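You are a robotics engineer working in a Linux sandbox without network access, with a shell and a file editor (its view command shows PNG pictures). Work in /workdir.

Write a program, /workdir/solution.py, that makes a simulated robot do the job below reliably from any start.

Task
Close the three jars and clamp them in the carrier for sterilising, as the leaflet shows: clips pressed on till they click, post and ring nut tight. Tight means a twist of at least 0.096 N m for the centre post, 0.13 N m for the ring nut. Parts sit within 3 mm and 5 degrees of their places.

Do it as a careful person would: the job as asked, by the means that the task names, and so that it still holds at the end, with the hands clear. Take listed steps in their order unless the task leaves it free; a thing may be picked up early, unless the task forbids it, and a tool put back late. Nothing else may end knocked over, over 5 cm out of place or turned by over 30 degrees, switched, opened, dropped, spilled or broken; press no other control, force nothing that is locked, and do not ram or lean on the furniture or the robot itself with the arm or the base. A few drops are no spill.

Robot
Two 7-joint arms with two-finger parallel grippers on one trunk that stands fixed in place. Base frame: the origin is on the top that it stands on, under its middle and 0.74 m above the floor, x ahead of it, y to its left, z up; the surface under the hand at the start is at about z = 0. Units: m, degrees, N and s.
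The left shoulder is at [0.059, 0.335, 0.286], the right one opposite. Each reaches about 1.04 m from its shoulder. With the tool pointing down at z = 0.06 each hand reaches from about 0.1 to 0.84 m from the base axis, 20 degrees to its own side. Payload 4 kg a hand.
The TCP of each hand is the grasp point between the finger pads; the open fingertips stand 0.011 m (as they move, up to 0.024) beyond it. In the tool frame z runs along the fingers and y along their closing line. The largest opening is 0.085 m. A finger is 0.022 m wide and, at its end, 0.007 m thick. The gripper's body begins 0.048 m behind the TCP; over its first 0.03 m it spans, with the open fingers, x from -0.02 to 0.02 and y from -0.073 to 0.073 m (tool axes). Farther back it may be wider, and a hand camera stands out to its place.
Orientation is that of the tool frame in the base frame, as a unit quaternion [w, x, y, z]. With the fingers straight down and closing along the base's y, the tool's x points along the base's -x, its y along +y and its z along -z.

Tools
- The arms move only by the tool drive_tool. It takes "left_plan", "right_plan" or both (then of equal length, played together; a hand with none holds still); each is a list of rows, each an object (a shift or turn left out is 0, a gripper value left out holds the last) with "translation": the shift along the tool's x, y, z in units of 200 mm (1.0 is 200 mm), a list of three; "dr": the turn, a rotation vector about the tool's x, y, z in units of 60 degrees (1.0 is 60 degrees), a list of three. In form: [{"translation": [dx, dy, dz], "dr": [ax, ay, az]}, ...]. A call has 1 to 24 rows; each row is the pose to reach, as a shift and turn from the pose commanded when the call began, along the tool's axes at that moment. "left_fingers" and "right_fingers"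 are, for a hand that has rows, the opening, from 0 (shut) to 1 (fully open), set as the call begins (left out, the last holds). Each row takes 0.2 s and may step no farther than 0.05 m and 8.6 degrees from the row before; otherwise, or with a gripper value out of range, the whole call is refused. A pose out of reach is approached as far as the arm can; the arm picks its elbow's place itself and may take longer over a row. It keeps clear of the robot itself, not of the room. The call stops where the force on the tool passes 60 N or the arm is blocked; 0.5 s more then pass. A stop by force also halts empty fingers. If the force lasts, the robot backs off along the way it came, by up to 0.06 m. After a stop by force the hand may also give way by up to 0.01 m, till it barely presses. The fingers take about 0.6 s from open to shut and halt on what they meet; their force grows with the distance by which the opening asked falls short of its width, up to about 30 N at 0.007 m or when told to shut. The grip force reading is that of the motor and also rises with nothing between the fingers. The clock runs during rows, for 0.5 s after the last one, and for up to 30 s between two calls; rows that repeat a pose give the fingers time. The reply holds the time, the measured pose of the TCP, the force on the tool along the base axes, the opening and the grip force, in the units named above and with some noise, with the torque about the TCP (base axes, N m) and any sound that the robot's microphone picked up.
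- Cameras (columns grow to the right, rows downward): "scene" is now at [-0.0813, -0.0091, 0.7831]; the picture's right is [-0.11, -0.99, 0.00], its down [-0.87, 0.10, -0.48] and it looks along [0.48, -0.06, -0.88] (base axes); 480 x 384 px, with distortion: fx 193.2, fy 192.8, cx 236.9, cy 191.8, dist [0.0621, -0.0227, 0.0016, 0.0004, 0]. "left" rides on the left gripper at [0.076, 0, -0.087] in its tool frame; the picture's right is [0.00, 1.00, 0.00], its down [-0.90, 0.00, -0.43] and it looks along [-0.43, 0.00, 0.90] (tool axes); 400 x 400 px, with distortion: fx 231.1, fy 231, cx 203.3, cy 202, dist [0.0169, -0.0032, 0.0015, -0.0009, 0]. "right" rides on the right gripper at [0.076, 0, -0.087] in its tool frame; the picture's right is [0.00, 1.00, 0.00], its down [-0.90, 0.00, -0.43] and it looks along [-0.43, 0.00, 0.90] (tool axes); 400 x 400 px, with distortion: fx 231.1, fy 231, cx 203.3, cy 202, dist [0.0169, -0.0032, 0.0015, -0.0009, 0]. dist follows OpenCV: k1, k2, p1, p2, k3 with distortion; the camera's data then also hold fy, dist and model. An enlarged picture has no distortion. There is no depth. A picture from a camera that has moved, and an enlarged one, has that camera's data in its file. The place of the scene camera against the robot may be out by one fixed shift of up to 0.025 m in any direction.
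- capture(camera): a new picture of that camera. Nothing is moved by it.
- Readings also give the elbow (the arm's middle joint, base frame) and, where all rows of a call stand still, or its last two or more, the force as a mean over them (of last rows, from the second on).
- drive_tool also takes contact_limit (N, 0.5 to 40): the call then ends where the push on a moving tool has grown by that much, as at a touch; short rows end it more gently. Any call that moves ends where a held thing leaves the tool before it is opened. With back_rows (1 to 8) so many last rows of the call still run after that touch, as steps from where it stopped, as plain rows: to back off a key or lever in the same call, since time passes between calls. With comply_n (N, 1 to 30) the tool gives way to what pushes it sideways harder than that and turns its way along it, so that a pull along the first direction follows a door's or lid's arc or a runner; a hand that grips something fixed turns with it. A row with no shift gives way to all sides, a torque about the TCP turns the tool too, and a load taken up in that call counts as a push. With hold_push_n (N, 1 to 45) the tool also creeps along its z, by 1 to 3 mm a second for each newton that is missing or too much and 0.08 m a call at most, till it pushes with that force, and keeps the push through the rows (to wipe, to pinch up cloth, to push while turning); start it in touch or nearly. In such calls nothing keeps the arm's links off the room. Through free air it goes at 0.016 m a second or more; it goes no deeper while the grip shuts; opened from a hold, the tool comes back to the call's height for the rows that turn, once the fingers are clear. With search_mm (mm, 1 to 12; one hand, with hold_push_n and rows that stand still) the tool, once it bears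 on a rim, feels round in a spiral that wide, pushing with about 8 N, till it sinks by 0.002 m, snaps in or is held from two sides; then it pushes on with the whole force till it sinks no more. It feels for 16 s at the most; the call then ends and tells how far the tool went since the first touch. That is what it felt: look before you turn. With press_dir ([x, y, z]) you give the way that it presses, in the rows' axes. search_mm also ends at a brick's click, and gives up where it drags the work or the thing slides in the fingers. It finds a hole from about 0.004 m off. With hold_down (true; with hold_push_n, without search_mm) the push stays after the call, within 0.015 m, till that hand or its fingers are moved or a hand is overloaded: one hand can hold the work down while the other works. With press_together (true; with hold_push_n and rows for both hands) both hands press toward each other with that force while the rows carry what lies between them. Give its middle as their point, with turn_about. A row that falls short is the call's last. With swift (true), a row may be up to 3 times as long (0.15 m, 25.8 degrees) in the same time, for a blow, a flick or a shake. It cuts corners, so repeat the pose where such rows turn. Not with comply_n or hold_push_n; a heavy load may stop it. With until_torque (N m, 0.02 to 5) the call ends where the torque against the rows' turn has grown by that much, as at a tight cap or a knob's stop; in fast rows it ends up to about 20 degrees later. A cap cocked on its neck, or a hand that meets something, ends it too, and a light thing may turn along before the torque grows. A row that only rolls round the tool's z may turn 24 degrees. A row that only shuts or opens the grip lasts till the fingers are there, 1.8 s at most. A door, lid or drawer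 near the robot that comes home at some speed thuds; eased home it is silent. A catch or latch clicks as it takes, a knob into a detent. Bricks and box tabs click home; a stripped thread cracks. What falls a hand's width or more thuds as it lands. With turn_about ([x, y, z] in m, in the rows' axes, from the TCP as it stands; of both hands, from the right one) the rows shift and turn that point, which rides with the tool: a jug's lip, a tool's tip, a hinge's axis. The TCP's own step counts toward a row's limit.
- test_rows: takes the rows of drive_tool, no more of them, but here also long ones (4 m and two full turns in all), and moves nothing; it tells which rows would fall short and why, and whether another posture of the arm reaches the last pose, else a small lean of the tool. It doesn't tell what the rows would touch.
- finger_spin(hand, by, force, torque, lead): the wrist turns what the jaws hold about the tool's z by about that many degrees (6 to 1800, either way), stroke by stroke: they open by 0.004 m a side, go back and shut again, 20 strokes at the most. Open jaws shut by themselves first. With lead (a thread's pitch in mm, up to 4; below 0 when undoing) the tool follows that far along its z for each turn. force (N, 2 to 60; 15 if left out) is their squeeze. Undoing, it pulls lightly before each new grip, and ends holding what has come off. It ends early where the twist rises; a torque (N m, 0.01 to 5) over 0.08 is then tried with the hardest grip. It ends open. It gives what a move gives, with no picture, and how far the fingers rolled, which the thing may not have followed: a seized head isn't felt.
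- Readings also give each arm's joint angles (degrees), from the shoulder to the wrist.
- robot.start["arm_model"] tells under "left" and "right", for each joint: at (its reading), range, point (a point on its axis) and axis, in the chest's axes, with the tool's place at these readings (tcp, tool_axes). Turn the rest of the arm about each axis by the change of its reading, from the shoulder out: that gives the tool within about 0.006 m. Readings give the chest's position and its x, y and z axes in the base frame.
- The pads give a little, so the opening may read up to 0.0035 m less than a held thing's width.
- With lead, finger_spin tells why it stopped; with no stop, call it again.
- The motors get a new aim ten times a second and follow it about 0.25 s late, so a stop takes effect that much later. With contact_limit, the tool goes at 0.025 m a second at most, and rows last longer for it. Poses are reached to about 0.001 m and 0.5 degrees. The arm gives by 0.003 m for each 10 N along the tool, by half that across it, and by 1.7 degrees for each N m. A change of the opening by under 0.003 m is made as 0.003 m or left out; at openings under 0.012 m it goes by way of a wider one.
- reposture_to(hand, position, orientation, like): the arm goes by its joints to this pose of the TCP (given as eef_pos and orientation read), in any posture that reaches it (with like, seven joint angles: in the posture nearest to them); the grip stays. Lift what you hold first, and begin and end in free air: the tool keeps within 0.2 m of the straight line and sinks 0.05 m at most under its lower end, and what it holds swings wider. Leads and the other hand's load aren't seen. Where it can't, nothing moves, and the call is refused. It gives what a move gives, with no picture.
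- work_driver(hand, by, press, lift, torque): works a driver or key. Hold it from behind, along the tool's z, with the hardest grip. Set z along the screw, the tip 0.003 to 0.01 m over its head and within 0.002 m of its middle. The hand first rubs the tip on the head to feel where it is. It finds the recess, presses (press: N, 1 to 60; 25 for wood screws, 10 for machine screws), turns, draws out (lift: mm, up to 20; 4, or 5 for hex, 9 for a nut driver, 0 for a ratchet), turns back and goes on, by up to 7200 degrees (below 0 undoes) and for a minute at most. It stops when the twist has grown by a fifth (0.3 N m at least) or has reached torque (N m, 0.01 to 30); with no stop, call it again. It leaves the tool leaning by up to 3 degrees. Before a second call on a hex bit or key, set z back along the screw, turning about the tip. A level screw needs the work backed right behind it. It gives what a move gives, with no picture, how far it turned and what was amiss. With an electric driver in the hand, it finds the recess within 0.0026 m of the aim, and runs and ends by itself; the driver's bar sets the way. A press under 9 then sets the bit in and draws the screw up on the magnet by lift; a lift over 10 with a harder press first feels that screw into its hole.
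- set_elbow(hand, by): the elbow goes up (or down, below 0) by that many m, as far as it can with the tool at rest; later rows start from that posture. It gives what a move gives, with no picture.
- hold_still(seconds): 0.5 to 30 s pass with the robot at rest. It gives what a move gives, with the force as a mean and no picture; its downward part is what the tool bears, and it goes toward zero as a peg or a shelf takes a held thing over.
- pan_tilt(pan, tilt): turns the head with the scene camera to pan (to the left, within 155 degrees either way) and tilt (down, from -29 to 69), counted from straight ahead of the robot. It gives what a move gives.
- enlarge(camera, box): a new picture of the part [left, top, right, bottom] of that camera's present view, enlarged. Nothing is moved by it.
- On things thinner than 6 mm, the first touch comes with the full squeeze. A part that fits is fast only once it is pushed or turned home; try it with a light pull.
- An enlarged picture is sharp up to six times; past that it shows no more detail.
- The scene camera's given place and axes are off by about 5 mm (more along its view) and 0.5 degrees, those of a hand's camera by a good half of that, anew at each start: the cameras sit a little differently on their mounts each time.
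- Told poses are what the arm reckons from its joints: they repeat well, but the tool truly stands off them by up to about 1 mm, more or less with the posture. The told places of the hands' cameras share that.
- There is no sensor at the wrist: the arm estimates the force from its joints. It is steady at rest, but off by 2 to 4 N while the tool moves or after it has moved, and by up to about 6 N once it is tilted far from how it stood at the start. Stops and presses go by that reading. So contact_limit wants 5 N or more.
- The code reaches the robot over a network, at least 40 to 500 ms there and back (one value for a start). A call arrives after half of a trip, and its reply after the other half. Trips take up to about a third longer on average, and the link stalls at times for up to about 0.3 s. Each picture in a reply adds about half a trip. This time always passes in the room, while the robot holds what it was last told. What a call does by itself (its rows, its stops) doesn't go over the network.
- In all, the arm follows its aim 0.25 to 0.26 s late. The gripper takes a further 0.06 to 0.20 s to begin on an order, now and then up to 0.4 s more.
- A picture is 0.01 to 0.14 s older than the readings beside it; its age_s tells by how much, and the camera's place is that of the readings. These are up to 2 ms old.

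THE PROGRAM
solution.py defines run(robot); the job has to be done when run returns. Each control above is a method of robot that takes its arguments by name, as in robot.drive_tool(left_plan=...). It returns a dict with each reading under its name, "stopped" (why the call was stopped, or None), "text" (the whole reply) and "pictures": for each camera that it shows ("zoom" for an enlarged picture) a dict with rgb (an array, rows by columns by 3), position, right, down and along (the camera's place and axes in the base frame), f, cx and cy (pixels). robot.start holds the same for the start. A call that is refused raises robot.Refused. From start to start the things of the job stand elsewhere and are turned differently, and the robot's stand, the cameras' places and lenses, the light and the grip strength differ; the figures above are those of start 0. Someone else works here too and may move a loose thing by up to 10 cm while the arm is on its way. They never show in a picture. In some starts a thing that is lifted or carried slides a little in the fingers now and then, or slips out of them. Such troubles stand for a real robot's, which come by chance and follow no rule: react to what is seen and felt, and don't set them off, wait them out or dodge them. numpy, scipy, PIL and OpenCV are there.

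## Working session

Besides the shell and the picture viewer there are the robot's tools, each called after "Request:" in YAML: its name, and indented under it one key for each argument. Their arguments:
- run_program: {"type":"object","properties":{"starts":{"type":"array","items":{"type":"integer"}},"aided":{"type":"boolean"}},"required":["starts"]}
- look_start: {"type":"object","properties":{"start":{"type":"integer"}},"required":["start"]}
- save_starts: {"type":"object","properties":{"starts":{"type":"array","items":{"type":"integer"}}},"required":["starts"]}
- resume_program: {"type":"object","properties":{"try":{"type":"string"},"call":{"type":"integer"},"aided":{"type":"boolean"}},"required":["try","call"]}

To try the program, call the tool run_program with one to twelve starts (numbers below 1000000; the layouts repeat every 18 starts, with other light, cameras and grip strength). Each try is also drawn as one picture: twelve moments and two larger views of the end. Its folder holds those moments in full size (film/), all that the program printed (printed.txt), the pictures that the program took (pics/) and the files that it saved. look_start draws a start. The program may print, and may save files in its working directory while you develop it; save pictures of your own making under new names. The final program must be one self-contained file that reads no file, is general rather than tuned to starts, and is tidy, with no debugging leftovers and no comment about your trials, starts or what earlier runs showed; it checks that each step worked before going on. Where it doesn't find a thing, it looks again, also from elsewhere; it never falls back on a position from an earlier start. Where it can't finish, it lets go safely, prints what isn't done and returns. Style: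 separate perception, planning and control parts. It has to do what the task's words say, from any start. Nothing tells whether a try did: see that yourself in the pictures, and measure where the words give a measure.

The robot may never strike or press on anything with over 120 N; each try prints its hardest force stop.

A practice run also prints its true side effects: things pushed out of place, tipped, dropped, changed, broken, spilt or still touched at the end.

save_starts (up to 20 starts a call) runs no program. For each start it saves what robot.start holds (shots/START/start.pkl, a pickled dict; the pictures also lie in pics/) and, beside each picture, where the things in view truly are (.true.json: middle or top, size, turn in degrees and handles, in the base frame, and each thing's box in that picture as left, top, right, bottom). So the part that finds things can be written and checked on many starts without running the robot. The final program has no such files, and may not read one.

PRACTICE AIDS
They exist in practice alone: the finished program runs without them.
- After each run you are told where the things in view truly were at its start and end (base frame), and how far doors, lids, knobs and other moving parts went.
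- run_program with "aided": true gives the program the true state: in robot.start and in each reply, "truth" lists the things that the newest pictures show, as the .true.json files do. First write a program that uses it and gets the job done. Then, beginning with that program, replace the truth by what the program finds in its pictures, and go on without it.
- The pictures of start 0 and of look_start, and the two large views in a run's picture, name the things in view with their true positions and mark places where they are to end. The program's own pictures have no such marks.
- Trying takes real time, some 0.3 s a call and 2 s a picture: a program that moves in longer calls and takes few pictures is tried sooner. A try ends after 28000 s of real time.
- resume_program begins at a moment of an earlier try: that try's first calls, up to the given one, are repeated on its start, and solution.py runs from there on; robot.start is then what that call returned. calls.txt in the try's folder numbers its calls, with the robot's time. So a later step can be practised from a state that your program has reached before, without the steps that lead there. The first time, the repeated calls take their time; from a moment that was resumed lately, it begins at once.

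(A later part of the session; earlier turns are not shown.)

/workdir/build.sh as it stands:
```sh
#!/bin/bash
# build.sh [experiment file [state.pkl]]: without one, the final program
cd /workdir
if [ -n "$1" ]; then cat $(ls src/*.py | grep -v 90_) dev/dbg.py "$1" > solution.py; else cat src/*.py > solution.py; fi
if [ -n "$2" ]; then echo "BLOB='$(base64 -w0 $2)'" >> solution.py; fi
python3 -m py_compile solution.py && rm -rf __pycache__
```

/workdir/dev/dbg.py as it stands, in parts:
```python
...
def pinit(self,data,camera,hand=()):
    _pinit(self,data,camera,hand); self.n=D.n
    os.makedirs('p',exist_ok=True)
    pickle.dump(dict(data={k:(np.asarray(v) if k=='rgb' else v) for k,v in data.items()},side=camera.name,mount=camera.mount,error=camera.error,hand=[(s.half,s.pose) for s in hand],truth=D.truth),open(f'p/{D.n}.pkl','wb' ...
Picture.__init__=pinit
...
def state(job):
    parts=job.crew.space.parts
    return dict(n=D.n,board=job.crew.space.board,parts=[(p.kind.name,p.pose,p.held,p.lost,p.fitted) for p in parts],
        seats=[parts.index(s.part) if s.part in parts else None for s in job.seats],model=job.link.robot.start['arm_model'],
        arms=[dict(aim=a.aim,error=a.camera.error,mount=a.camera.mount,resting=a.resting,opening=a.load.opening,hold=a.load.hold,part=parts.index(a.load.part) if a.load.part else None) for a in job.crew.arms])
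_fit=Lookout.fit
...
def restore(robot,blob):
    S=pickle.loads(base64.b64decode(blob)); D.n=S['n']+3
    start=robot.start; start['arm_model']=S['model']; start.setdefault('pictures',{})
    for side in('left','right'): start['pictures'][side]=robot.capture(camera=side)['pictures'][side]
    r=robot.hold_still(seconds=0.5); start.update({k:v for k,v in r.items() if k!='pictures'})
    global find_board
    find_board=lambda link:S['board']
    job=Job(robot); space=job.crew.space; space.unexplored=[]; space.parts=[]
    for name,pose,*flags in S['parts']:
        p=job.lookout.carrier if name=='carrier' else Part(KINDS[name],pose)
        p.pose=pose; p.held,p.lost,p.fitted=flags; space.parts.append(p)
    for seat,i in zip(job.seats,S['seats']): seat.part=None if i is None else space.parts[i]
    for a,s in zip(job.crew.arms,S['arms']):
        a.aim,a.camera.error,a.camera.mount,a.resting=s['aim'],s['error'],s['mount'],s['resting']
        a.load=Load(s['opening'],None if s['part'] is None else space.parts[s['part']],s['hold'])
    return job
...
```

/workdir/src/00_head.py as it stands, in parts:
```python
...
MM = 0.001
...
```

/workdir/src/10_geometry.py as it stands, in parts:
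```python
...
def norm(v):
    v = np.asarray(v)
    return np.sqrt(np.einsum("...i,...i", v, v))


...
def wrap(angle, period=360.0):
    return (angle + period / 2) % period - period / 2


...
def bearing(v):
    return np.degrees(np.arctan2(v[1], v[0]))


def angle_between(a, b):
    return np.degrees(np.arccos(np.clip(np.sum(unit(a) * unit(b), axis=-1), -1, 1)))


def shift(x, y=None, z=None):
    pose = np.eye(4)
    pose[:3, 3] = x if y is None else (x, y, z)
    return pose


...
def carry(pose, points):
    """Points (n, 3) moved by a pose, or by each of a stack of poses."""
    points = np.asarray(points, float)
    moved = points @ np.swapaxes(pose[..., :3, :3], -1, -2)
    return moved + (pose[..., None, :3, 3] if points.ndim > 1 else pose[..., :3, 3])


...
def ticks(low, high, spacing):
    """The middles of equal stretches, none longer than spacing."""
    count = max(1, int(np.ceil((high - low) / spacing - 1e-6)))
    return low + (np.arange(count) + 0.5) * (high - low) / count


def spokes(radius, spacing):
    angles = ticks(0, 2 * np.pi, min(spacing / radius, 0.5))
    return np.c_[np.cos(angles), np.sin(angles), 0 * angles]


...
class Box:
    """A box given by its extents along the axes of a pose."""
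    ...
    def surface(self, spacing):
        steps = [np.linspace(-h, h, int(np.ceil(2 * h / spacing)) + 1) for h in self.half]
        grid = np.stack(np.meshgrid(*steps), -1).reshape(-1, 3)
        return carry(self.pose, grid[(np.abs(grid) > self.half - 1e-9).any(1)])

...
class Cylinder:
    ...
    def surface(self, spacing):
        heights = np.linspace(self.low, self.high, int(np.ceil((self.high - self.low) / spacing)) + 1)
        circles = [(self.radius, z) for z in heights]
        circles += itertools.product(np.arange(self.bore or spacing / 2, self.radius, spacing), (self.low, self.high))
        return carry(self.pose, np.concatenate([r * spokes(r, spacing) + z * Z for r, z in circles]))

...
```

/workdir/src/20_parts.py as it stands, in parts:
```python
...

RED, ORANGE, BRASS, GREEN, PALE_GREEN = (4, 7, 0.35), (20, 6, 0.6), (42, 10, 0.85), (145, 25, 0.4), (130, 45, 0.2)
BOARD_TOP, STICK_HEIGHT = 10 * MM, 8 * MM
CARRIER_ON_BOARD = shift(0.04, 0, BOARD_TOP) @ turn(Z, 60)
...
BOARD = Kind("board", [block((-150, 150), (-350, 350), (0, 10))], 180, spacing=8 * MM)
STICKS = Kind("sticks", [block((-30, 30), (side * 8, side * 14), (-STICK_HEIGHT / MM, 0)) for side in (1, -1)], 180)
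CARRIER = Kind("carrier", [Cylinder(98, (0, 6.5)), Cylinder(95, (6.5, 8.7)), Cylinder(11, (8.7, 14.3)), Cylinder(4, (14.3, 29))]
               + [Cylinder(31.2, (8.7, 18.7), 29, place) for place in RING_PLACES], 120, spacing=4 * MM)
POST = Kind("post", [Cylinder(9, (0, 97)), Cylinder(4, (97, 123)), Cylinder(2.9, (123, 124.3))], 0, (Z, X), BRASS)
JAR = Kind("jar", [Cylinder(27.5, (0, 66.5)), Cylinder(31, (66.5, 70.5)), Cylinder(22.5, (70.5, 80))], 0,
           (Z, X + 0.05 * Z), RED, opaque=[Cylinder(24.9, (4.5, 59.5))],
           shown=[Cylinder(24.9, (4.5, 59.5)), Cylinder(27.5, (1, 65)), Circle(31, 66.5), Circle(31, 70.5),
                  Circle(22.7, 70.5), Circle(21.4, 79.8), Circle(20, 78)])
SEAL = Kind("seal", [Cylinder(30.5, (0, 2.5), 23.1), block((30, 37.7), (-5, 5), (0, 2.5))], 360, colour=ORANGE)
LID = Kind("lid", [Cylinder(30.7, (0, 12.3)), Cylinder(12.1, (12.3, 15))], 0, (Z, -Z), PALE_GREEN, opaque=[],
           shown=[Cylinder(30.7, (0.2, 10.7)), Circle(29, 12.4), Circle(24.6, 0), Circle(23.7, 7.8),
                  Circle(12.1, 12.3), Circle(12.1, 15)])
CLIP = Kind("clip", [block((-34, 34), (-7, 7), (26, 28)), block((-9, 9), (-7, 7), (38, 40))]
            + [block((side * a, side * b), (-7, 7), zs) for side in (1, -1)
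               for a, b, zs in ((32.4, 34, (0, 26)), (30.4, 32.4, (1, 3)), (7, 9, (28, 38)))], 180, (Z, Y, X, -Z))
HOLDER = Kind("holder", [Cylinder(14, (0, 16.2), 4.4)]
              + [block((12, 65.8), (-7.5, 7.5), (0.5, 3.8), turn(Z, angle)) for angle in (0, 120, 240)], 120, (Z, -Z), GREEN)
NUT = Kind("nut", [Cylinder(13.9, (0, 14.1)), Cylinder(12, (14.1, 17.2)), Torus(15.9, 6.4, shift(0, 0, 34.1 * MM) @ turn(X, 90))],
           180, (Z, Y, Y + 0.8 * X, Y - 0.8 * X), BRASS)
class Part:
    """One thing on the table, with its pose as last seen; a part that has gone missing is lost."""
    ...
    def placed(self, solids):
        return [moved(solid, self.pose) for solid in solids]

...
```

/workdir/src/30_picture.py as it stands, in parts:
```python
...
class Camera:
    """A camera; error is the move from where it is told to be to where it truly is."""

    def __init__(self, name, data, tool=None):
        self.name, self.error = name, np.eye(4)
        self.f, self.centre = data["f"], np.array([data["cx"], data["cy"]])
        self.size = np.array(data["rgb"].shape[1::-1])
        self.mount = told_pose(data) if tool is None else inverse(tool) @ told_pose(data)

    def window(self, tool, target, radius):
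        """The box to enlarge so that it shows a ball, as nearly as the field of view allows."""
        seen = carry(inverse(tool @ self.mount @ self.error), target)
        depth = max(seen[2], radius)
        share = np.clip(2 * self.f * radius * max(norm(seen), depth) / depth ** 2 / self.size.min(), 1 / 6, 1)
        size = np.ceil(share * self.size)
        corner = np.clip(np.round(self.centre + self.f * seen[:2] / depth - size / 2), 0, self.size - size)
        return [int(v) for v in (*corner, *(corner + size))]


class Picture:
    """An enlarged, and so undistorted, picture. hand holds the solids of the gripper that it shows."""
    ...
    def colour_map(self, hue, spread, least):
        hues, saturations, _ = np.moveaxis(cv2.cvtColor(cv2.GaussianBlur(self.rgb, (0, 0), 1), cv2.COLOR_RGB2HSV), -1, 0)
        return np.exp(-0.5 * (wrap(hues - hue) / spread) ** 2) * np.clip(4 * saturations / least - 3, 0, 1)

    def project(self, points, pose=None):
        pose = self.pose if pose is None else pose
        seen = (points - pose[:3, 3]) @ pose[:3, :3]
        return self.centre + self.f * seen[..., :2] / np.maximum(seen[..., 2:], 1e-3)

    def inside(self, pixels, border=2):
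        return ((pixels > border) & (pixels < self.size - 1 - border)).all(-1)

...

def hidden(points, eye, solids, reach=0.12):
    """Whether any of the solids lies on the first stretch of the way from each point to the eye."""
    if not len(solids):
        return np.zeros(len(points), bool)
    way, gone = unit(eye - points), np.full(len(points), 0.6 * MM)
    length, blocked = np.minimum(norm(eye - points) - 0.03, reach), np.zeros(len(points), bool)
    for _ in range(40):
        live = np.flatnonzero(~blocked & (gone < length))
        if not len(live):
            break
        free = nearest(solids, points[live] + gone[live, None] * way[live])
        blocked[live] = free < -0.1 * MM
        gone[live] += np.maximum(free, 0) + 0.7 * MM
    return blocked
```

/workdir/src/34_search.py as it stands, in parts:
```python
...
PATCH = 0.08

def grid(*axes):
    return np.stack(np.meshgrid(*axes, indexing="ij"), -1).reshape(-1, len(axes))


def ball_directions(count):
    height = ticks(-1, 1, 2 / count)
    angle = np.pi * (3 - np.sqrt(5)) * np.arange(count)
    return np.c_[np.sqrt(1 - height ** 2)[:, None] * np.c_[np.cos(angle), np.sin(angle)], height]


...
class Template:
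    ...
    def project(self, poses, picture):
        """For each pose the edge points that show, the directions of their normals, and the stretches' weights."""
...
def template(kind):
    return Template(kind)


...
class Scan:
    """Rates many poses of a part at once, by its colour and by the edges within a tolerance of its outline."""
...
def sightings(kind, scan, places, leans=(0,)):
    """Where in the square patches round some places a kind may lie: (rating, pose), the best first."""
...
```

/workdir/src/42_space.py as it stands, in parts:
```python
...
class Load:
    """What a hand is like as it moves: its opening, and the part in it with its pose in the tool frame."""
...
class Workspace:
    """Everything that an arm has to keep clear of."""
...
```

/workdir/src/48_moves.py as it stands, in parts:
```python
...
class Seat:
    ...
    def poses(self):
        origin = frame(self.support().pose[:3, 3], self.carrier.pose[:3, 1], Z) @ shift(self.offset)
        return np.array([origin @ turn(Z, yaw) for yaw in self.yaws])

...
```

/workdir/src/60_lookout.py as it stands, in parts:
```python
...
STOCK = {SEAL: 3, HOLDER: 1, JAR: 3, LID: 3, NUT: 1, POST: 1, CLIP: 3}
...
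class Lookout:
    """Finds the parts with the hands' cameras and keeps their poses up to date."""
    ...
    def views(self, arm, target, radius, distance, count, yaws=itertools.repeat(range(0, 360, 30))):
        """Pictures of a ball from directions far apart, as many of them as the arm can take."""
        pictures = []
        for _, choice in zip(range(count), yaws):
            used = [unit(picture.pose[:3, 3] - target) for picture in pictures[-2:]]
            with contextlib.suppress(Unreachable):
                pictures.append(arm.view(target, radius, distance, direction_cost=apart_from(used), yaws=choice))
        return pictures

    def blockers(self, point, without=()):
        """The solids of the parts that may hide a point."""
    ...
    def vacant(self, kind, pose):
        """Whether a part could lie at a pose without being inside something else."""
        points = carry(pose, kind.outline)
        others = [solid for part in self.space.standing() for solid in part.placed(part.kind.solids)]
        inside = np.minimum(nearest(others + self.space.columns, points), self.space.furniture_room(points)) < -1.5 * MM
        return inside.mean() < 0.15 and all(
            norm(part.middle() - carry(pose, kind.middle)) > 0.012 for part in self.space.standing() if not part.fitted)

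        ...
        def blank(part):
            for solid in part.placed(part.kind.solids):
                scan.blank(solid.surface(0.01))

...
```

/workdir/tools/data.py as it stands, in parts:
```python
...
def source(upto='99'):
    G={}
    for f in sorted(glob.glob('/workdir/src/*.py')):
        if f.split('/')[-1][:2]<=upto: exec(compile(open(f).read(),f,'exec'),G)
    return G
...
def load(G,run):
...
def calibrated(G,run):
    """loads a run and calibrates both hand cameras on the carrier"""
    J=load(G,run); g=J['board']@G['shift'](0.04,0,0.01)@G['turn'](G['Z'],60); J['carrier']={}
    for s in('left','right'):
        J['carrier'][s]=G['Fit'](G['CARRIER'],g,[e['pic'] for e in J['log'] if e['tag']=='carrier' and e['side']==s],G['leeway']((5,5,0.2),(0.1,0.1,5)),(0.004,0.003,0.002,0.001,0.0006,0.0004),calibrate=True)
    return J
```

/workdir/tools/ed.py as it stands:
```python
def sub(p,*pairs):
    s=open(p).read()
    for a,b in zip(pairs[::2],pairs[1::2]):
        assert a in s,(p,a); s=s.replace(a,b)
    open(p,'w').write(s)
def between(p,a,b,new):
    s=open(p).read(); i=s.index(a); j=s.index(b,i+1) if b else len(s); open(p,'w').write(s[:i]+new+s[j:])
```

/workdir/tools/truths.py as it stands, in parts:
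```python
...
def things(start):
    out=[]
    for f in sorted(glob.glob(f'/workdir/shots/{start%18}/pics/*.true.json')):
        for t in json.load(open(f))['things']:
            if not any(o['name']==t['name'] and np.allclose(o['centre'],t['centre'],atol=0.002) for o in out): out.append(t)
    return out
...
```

```bash
cd /workdir; grep -v '^\S*     \.' runs/016_start0/log.txt | grep -v ' view ' | cut -c1-220 | head -30; tail -22 runs/016_start0/log.txt | cut -c1-200 | head -10
```

```text
[15|30s] calibrate right [ 2.3  0.7 -1.4] [-0.32, 0.24, 0.13] carrier (405.8,-54.9,10.0|y59.6 t0.1) cpu 1.2
[36|68s] calibrate left [-2.1  0.5  1. ] [-0.13, -0.14, -0.13] carrier (406.0,-54.0,10.0|y59.6 t0.1) cpu 1.7
[54|121s]   identify jar 0.65 ok (470.1,152.6,12.6|y-5.7 t0.3) mid [469.9 152.5  52.6] TRUE(470,152,50|y-179 t0 z10-90) [50, 52, 54]
[60|134s]   identify jar 0.67 ok (371.3,96.8,12.3|y-7.5 t0.1) mid [371.2  96.8  52.3] TRUE(371,96,50|y-8 t0 z10-90) [56, 58, 60]
[66|147s]   identify seal 0.82 ok (465.3,234.4,20.3|y179.6 t0.7) mid [461.6 234.4  21.5] TRUE(461,235,19|y-90 t0 z18-21) [62, 64, 66]
[72|160s]   identify seal 0.80 ok (369.6,234.4,20.3|y179.6 t0.7) mid [366.  234.4  21.5] TRUE(365,235,19|y-90 t0 z18-21) [68, 70, 72]
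[78|174s]   identify seal 0.81 ok (273.6,234.6,20.5|y179.7 t0.5) mid [269.9 234.6  21.7] TRUE(269,235,19|y-90 t0 z18-21) [74, 76, 78]
[84|188s]   identify jar 0.65 ok (247.3,106.2,12.3|y-3.9 t0.1) mid [247.3 106.1  52.3] TRUE(247,106,50|y169 t0 z10-90) [80, 82, 84]
[87|196s] !! drive_tool stopped in row 8 (left hand): the force on the tool passed its limit at 72 N (the readings are from 
[87|196s] survey SETBACK the left arm stopped on its way: stopped in row 8 (left hand): the force on the tool passed its limit at 72 N (the readings are from after the stop); the commanded pose is now the measured one
[87|196s] ews(self.crew.call_on(arm), part.middle(), kind.radius + 0.015,
                          0.19 + max(0, kind.radius - 0.045), 3)
  File "solution.py", line 1696, in views
    pictures.append(arm.view(target, radius, distance, direction_cost=apart_from(used), yaws=choice))
                    ~~~~~~~~^^^^^^^^^^^^^^^^^^^^^^^^^^^^^^^^^^^^^^^^^^^^^^^^^^^^^^^^^^^^^^^^^^^^^^^^
  File "solution.py", line 2085, in outer
    try: r=inner(self,*a,**k)
           ~~~~~^^^^^^^^^^^^^
  File "solution.py", line 1618, in view
    self.travel(route)
    ~~~~~~~~~~~^^^^^^^
  File "solution.py", line 1585, in travel
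    raise Setback(f"the {self.side} arm stopped on its way: {reply['stopped']}")
<run_path>.Setback: the left arm stopped on its way: stopped in row 8 (left hand): the force on the tool passed its limit at 72 N (the readings are from after the stop); the commanded pose is now the measured one

[87|196s] END
[85|192s]     . drive l 10  [224.1  69.6 129.4] F [-1.0, 0.3, -2.8] Mz 0.1 o 0.0852 g 0.0 ["left joints allow a turn about the tool's z of: [200.0, -310.0]"]
[86|192s] view left cpu 0.5
[87|196s]     . drive l 8  [302.    0.4 122.2] F [-0.6, -0.2, -5.3] Mz 0.08 o 0.0852 g 0.1 ["left joints allow a turn about the tool's z of: [180.0, -280.0]", 'stops so far: 1, the hardest at 72 N', '
[87|196s] !! drive_tool stopped in row 8 (left hand): the force on the tool passed its limit at 72 N (the readings are from 
[87|196s] view SETBACK the left arm stopped on its way: stopped in row 8 (left hand): the force on the tool passed its limit at 72 N (the readings are from after the stop); the commanded pose is now t
[87|196s] survey SETBACK the left arm stopped on its way: stopped in row 8 (left hand): the force on the tool passed its limit at 72 N (the readings are from after the stop); the commanded pose is now
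[87|196s] ews(self.crew.call_on(arm), part.middle(), kind.radius + 0.015,
                          0.19 + max(0, kind.radius - 0.045), 3)
  File "solution.py", line 1696, in views
    pictures.append(arm.view(target, radius, distance, direction_cost=apart_from(used), yaws=choice))
```

```bash
cd /workdir && export OMP_NUM_THREADS=1 && cat > tools/rl.py <<'E'
"""Loads pictures, fits and states that a development run saved."""
import sys,pickle,glob,time,json; sys.path.insert(0,'/workdir/tools')
from data import source
G=source('89'); globals().update({k:v for k,v in G.items() if not k.startswith('__')})
from PIL import Image
import viz
np.set_printoptions(precision=1,suppress=True,linewidth=200)
K={k.name:k for k in (BOARD,STICKS,CARRIER,POST,JAR,SEAL,LID,CLIP,HOLDER,NUT)}
def rd(run): return run if run.startswith('/') else '/workdir/runs/'+run
def pp(pose): return '(%.1f,%.1f,%.1f|y%.1f t%.1f)'%(*(pose[:3,3]*1e3),bearing(pose[:3,0]),angle_between(pose[:3,2],Z))
def pic(run,n,error=None):
    d=pickle.load(open(f'{rd(run)}/p/{n}.pkl','rb')); cam=Camera(d['side'],d['data']); cam.mount=d['mount']; cam.error=d['error'] if error is None else error[d['side']]
    hand=[]
    for half,pose in d['hand']:
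        b=Box((0,1),(0,1),(0,1)); b.half,b.pose=half,pose; hand.append(b)
    p=Picture(d['data'],cam,hand); p.n=n; p.truth=d['truth']; return p
def numbers(run): return sorted(int(f.split('/')[-1][:-4]) for f in glob.glob(rd(run)+'/p/[0-9]*.pkl'))
def errors(run):
    out={}
    for n in numbers(run)[:70]:
        d=pickle.load(open(f'{rd(run)}/p/{n}.pkl','rb')); out[d['side']]=d['error']
    return out
def parts_from(rows):
    out=[]
    for name,pose,*flags in rows:
        p=Part(K[name],pose); p.held,p.lost,p.fitted=flags; out.append(p)
    return out
def states(run): return sorted(glob.glob(rd(run)+'/state*.pkl'),key=lambda f:int(f.split('state')[-1][:-4]))
def sheet(ims,out='/workdir/v/a.png',cols=4,size=400):
    ims=[(i if isinstance(i,Image.Image) else Image.open(i) if isinstance(i,str) else Image.fromarray((255*(i.rgb/255)**(1/1.3)).astype(np.uint8))).convert('RGB') for i in ims]
    ims=[i.resize((int(size*i.width/i.height),size),Image.LANCZOS) for i in ims]; w=max(i.width for i in ims)
    M=Image.new('RGB',(w*min(cols,len(ims)),size*((len(ims)+cols-1)//cols)))
    for k,i in enumerate(ims): M.paste(i,(k%cols*w,k//cols*size))
    M.save(out)
E
cat > /tmp/d.py <<'E'
import sys; sys.path.insert(0,'/workdir/tools')
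from rl import *
run='016_start0'; E=errors(run); N=[n for n in numbers(run) if 16<n<49]; P=[pic(run,n,E) for n in N]
P=[p for p in P if p.f<330]; print([(p.n,round(p.f)) for p in P]); sheet(P,cols=6,size=260)
scan=Scan(P,2.5*MM); board=shift(0.365,-0.055,0)
for s in Part(CARRIER,board@CARRIER_ON_BOARD).placed(CARRIER.solids): scan.blank(s.surface(0.01))
for r,p in sightings(POST,scan,carry(board,grid(ticks(-0.32,0.32,PATCH),ticks(-0.4,0.4,PATCH),(0.008,))))[:5]: print(round(r,2),pp(p))
E
python3 /tmp/d.py
```

```text
[]Traceback (most recent call last):
  File "/tmp/d.py", line 4, in <module>
    P=[p for p in P if p.f<330]; print([(p.n,round(p.f)) for p in P]); sheet(P,cols=6,size=260)
                                                                       ~~~~~^^^^^^^^^^^^^^^^^^^
  File "/workdir/tools/rl.py", line 31, in sheet
    ims=[i.resize((int(size*i.width/i.height),size),Image.LANCZOS) for i in ims]; w=max(i.width for i in ims)
                                                                                    ~~~^^^^^^^^^^^^^^^^^^^^^^
ValueError: max() iterable argument is empty
```

```bash
cd /workdir && export OMP_NUM_THREADS=1 && sed -i 's/P=\[p for p in P if p.f<330\];/print([(p.n,round(p.f)) for p in P]); P=[p for p in P if p.f<600];/' /tmp/d.py && python3 /tmp/d.py
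```

```text
[(17, 406), (19, 422), (21, 424), (23, 422), (25, 424), (27, 422), (30, 493), (32, 480), (34, 496), (36, 493), (38, 422), (40, 406), (42, 406), (44, 420), (46, 420), (48, 420)]
[(17, 406), (19, 422), (21, 424), (23, 422), (25, 424), (27, 422), (30, 493), (32, 480), (34, 496), (36, 493), (38, 422), (40, 406), (42, 406), (44, 420), (46, 420), (48, 420)]
0.42 (297.9,-411.6,17.0|y0.0 t90.0)
0.4 (256.7,16.7,8.0|y-5.7 t0.0)
0.4 (321.2,-411.6,17.0|y0.0 t90.0)
0.39 (483.1,-411.4,17.0|y0.0 t90.0)
0.39 (401.9,-418.5,17.0|y0.0 t90.0)
```

View /workdir/v/a.png

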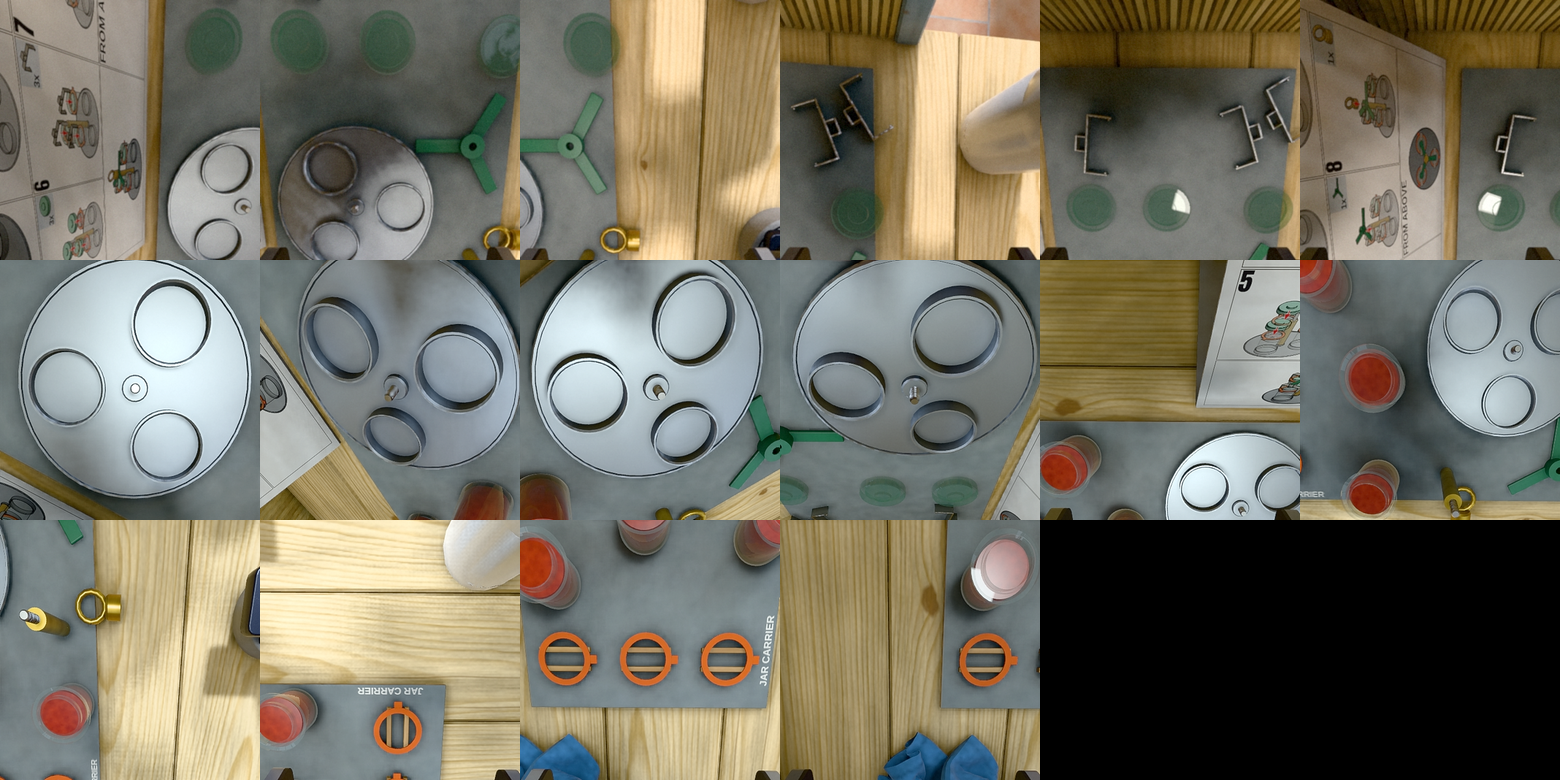

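```bash
cd /workdir && export OMP_NUM_THREADS=1 && cat > /tmp/d.py <<'E'
import sys; sys.path.insert(0,'/workdir/tools')
from rl import *
import data
np.set_printoptions(precision=2)
def board_colour(P,board):
    pts=carry(board,grid(ticks(-0.14,0.14,0.01),ticks(-0.34,0.34,0.01),(0.01,))); out=[]
    for p in P:
        px=p.project(pts); px=px[p.inside(px)].astype(int); out.append(p.rgb[px[:,1],px[:,0]])
    c=np.concatenate(out); return np.median(c/c.mean(1,keepdims=True),0),np.median(c)
def hsv(P,pts,g):
    out=[]
    for p in P:
        px=p.project(pts); px=px[p.inside(px)].astype(int); out.append(p.rgb[px[:,1],px[:,0]])
    c=np.concatenate(out)
    if not len(c): return None
    h=cv2.cvtColor(np.float32(c/g)[None],cv2.COLOR_RGB2HSV)[0]; return round(float(np.median(wrap(h[:,0]-60)+60))),round(float(np.median(h[:,1])),2)
for run in data.RUNS:
    J=data.calibrated(G,run); board,poses=pickle.load(open(run+'/poses.pkl','rb'))
    for side in('left','right'):
        P=[e['pic'] for e in J['log'] if e['tag']=='tile' and e['side']==side]; g,v=board_colour(P,board); s=f'{run[-2:]} {side[0]} {g} {v:.0f} wood {hsv(P,carry(board,grid(ticks(-0.25,-0.19,0.01),ticks(-0.25,0.3,0.02),(0.,))),g)}'
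        for n in('post','nut','jar','seal','holder','lid'):
            pts=[carry(p,template(K[n]).core) for m,p in poses if m==n]
            r=hsv(P,np.concatenate(pts),g) if pts else None
            if r: s+=f' {n}{r}'
        print(s)
E
python3 /tmp/d.py
```

```text
18 l [0.98 1.04 0.98] 95 wood (33, 0.48) post(42, 0.83) nut(39, 0.93) jar(8, 0.71) seal(18, 0.89)
18 r [0.96 1.05 0.98] 73 wood (31, 0.49) post(43, 0.95) nut(37, 0.92) holder(141, 0.39) lid(134, 0.26)
19 l [1.02 1.04 0.94] 99 wood (33, 0.46) post(42, 0.81) nut(40, 0.95) jar(9, 0.6) seal(18, 0.89) holder(141, 0.55)
19 r [1.02 1.05 0.93] 95 wood (32, 0.51) post(44, 0.89) nut(39, 0.93) holder(143, 0.36) lid(123, 0.2)
20 l [1.01 1.01 0.98] 93 wood (33, 0.49) post(41, 0.78) nut(40, 0.95) jar(9, 0.68) seal(18, 0.9)
20 r [1.01 1.04 0.95] 83 wood (32, 0.5) post(44, 0.92) holder(147, 0.31) lid(130, 0.23)
21 l [0.98 1.02 1.  ] 94 wood (33, 0.48) post(41, 0.8) nut(40, 0.96) jar(9, 0.72) seal(18, 0.9) holder(143, 0.58)
21 r [0.96 1.03 1.01] 102 wood (32, 0.52) post(44, 0.94) nut(38, 0.99) holder(144, 0.33) lid(136, 0.16)
23 l [0.98 1.03 0.98] 120 wood (33, 0.45) post(41, 0.74) nut(40, 0.86) jar(8, 0.61) seal(18, 0.85) holder(146, 0.55)/tmp/d.py:9: RuntimeWarning: invalid value encountered in divide
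  c=np.concatenate(out); return np.median(c/c.mean(1,keepdims=True),0),np.median(c)
Traceback (most recent call last):
  File "/tmp/d.py", line 20, in <module>
    P=[e['pic'] for e in J['log'] if e['tag']=='tile' and e['side']==side]; g,v=board_colour(P,board); s=f'{run[-2:]} {side[0]} {g} {v:.0f} wood {hsv(P,carry(board,grid(ticks(-0.25,-0.19,0.01),ticks(-0.25,0.3,0.02),(0.,))),g)}'
                                                                                                                                                  ~~~^^^^^^^^^^^^^^^^^^^^^^^^^^^^^^^^^^^^^^^^^^^^^^^^^^^^^^^^^^^^^^^^^^^^^^^^^^^^
  File "/tmp/d.py", line 16, in hsv
    h=cv2.cvtColor(np.float32(c/g)[None],cv2.COLOR_RGB2HSV)[0]; return round(float(np.median(wrap(h[:,0]-60)+60))),round(float(np.median(h[:,1])),2)
                                                                       ~~~~~^^^^^^^^^^^^^^^^^^^^^^^^^^^^^^^^^^^^^^
ValueError: cannot convert float NaN to integer
```

```bash
cd /workdir && export OMP_NUM_THREADS=1 && python3 - <<'E'
import sys; sys.path.insert(0,'tools')
from ed import *
sub('src/30_picture.py','''"""A camera; error is the move from where it is told to be to where it truly is."""''','''"""A camera; error is the move from where it is told to be to where it truly is, cast the colour it gives to grey."""''',
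"self.name, self.error = name, np.eye(4)","self.name, self.error, self.cast = name, np.eye(4), np.ones(3, np.float32)",
"""        hues, saturations, _ = np.moveaxis(cv2.cvtColor(cv2.GaussianBlur(self.rgb, (0, 0), 1), cv2.COLOR_RGB2HSV), -1, 0)
""","""        balanced = cv2.GaussianBlur(self.rgb, (0, 0), 1) / self.camera.cast
        hues, saturations, _ = np.moveaxis(cv2.cvtColor(balanced, cv2.COLOR_RGB2HSV), -1, 0)
""","    def project(self, points, pose=None):","""    def colours_at(self, points):
        pixels = self.project(points)
        columns, rows = pixels[self.inside(pixels)].astype(int).T
        return self.rgb[rows, columns]

    def project(self, points, pose=None):""",
"def hidden(points",'''def colour_cast(pictures, board):
    """The colour in which some pictures of one camera show the grey board."""
    points = carry(board, grid(*(ticks(low, high, 0.01) for low, high in BOARD.extents[:2]), (BOARD_TOP,)))
    colours = np.concatenate([picture.colours_at(points) for picture in pictures]) + 1
    return np.median(colours / colours.mean(1, keepdims=True), axis=0)


def hidden(points''')
between('src/34_search.py',"def grid(","def ball_dir","")
sub('src/10_geometry.py',"def spokes(",'''def grid(*axes):
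    return np.stack(np.meshgrid(*axes, indexing="ij"), -1).reshape(-1, len(axes))


def spokes(''',"""        grid = np.stack(np.meshgrid(*steps), -1).reshape(-1, 3)
        return carry(self.pose, grid[(np.abs(grid) > self.half - 1e-9).any(1)])""","""        points = grid(*steps)
        return carry(self.pose, points[(np.abs(points) > self.half - 1e-9).any(1)])""")
sub('src/20_parts.py',"(4, 7, 0.35), (20, 6, 0.6), (42, 10, 0.85), (145, 25, 0.4), (130, 45, 0.2)","(7, 7, 0.45), (18, 6, 0.7), (41, 8, 0.78), (143, 25, 0.33), (130, 45, 0.16)")
sub('src/60_lookout.py',"""        return pictures

    def table_patches""","""        arm.camera.cast = colour_cast(pictures, self.space.board)
        return pictures

    def table_patches""")
sub('dev/dbg.py',"mount=camera.mount,error=camera.error,hand","mount=camera.mount,error=camera.error,cast=camera.cast,hand","mount=a.camera.mount,resting","mount=a.camera.mount,cast=a.camera.cast,rest=a.rest_posture,resting","        a.load=Load(s['opening']","        a.camera.cast,a.rest_posture=s['cast'],s['rest']\n        a.load=Load(s['opening']")
sub('tools/rl.py',"    hand=[]\n","    cam.cast=d.get('cast',cam.cast); hand=[]\n")
E
cat > tools/rank.py <<'E'
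import sys; sys.path.insert(0,'/workdir/tools')
from rl import *
import data,truths
def rank(tag,P,board,T):
    for side in('left','right'):
        Q=[p for p in P if p.camera.name==side]; c=colour_cast(Q,board)
        for p in Q: p.camera.cast=c
    class A: kinematics=type('k',(),dict(shoulder=None))
    arms=[]
    for y in(0.335,-0.335):
        a=A(); a.kinematics=type('k',(),dict(shoulder=np.array([0.06,y,0.286]))); arms.append(a)
    sp=Workspace(arms,board); sp.unexplored=[]; lo=Lookout(type('c',(),dict(space=sp))); sp.parts=[lo.carrier]
    scan=Scan(P,2.5*MM); s=tag
    def blank(part):
        for solid in part.placed(part.kind.solids): scan.blank(solid.surface(0.01))
    blank(lo.carrier)
    for kind in STOCK:
        tr=[np.array(t['centre']) for t in T if t['name'].split()[-1]==kind.name]; row=[]; n=0
        for r,p in sightings(kind,scan,lo.table_patches()):
            if not lo.vacant(kind,p): continue
            ok=any(norm(carry(p,kind.middle)[:2]-c[:2])<0.02 for c in tr); row.append(('%.0f' if ok else '(%.0f)')%(100*r))
            if ok or n<STOCK[kind]: sp.parts.append(Part(kind,p)); blank(sp.parts[-1])
            n+=1
            if n>=STOCK[kind]+2: break
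        s+=f' {kind.name} '+','.join(row)
    print(s,flush=True)
if __name__=='__main__':
    run='016_start0'; E=errors(run); rank('0 ',[pic(run,n,E) for n in (17,19,21,23,25,27,38,40,42,44,46,48)],shift(0.365,-0.055,0),truths.things(0))
    for run in data.RUNS:
        J=data.calibrated(G,run); rank(run[-2:],[e['pic'] for e in J['log'] if e['tag']=='tile'],J['board'],J['things'])
E
time python3 tools/rank.py
```

```text
0  seal 82,69,68,31,(30) holder 64,(27),(27) jar 67,60,41,(17),(16) lid 57,56,52,(21),(19) nut 61,(43),(41) post 42,(41),(40) clip 46,44,40,(28),(28)
18 seal 80,70,65,(41),(40) holder 74,(29),(28) jar 57,56,47,(23),(21) lid 70,67,60,18,(15) nut 62,(43),(43) post 53,(41),(40) clip 48,46,41,(24),(24)
19 seal 79,65,64,(36),(34) holder 75,(31),(21) jar 50,49,42,(17),(14) lid 58,57,38,(20),20 nut 70,(43),(42) post 60,(38),(38) clip 49,38,37,(25),(24)
20 seal 80,74,67,(39),(38) holder 51,(29),(18) jar 63,48,46,(21),(19) lid 59,57,49,(18),(18) nut 75,(46),(46) post 48,(43),(39) clip 44,41,(29),25,(25)
21 seal 80,70,69,(44),(44) holder 72,25,(24) jar 60,55,52,(19),(17) lid 65,63,59,(19),(18) nut 56,(41),(41) post 52,(42),(41) clip 55,38,(26),(24),(24)
23 seal 80,75,68,(36),32 holder 70,25,(24) jar 59,57,49,(15),(15) lid 57,54,52,(19),(18) nut 73,(42),(42) post 59,(42),(40) clip 58,35,(30),28,(28)
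24 seal 77,68,68,(43),(42) holder 63,(22),(22) jar 50,45,43,42,(24) lid 62,61,59,(20),(15) nut 76,(45),(41) post 56,(39),(39) clip 57,40,32,(29),(27)
25 seal 78,74,71,(34),(32) holder 65,26,(23) jar 60,47,46,(14),(14) lid 59,52,35,(19),17 nut 70,(47),(43) post 57,(43),(42) clip 41,40,(27),(25),(24)
26 seal 76,65,64,(40),(38) holder 58,(25),23 jar 60,54,46,43,(22) lid 60,59,55,(18),16 nut 56,(42),(41) post 46,(40),(39) clip 38,36,(29),(27),25
real	2m17.846s
user	2m17.562s
sys	0m0.392s
```

```bash
cd /workdir && wc -l src/* dev/* tools/* && cat build.sh && cat src/00_head* src/10_geometry* src/20_parts*
```

```text
     29 src/00_head.py
    224 src/10_geometry.py
     76 src/20_parts.py
    129 src/30_picture.py
    120 src/32_fit.py
    208 src/34_search.py
    103 src/40_kin.py
    306 src/42_space.py
     51 src/44_views.py
     66 src/46_grips.py
    177 src/48_moves.py
    175 src/50_arm.py
    203 src/60_lookout.py
     93 src/70_handler.py
     71 src/80_job.py
      7 src/90_run.py
      8 dev/all.py
    107 dev/dbg.py
      0 dev/old
      6 dev/survey.py
     36 tools/cam.py
     45 tools/data.py
      7 tools/ed.py
     31 tools/fitik.py
     12 tools/gripcheck.py
     48 tools/mock.py
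     17 tools/mont.py
     45 tools/plancheck.py
     30 tools/rank.py
     34 tools/rl.py
     13 tools/t1.py
     11 tools/truths.py
     48 tools/viz.py
   2536 totalwc: dev/old: Is a directory
```

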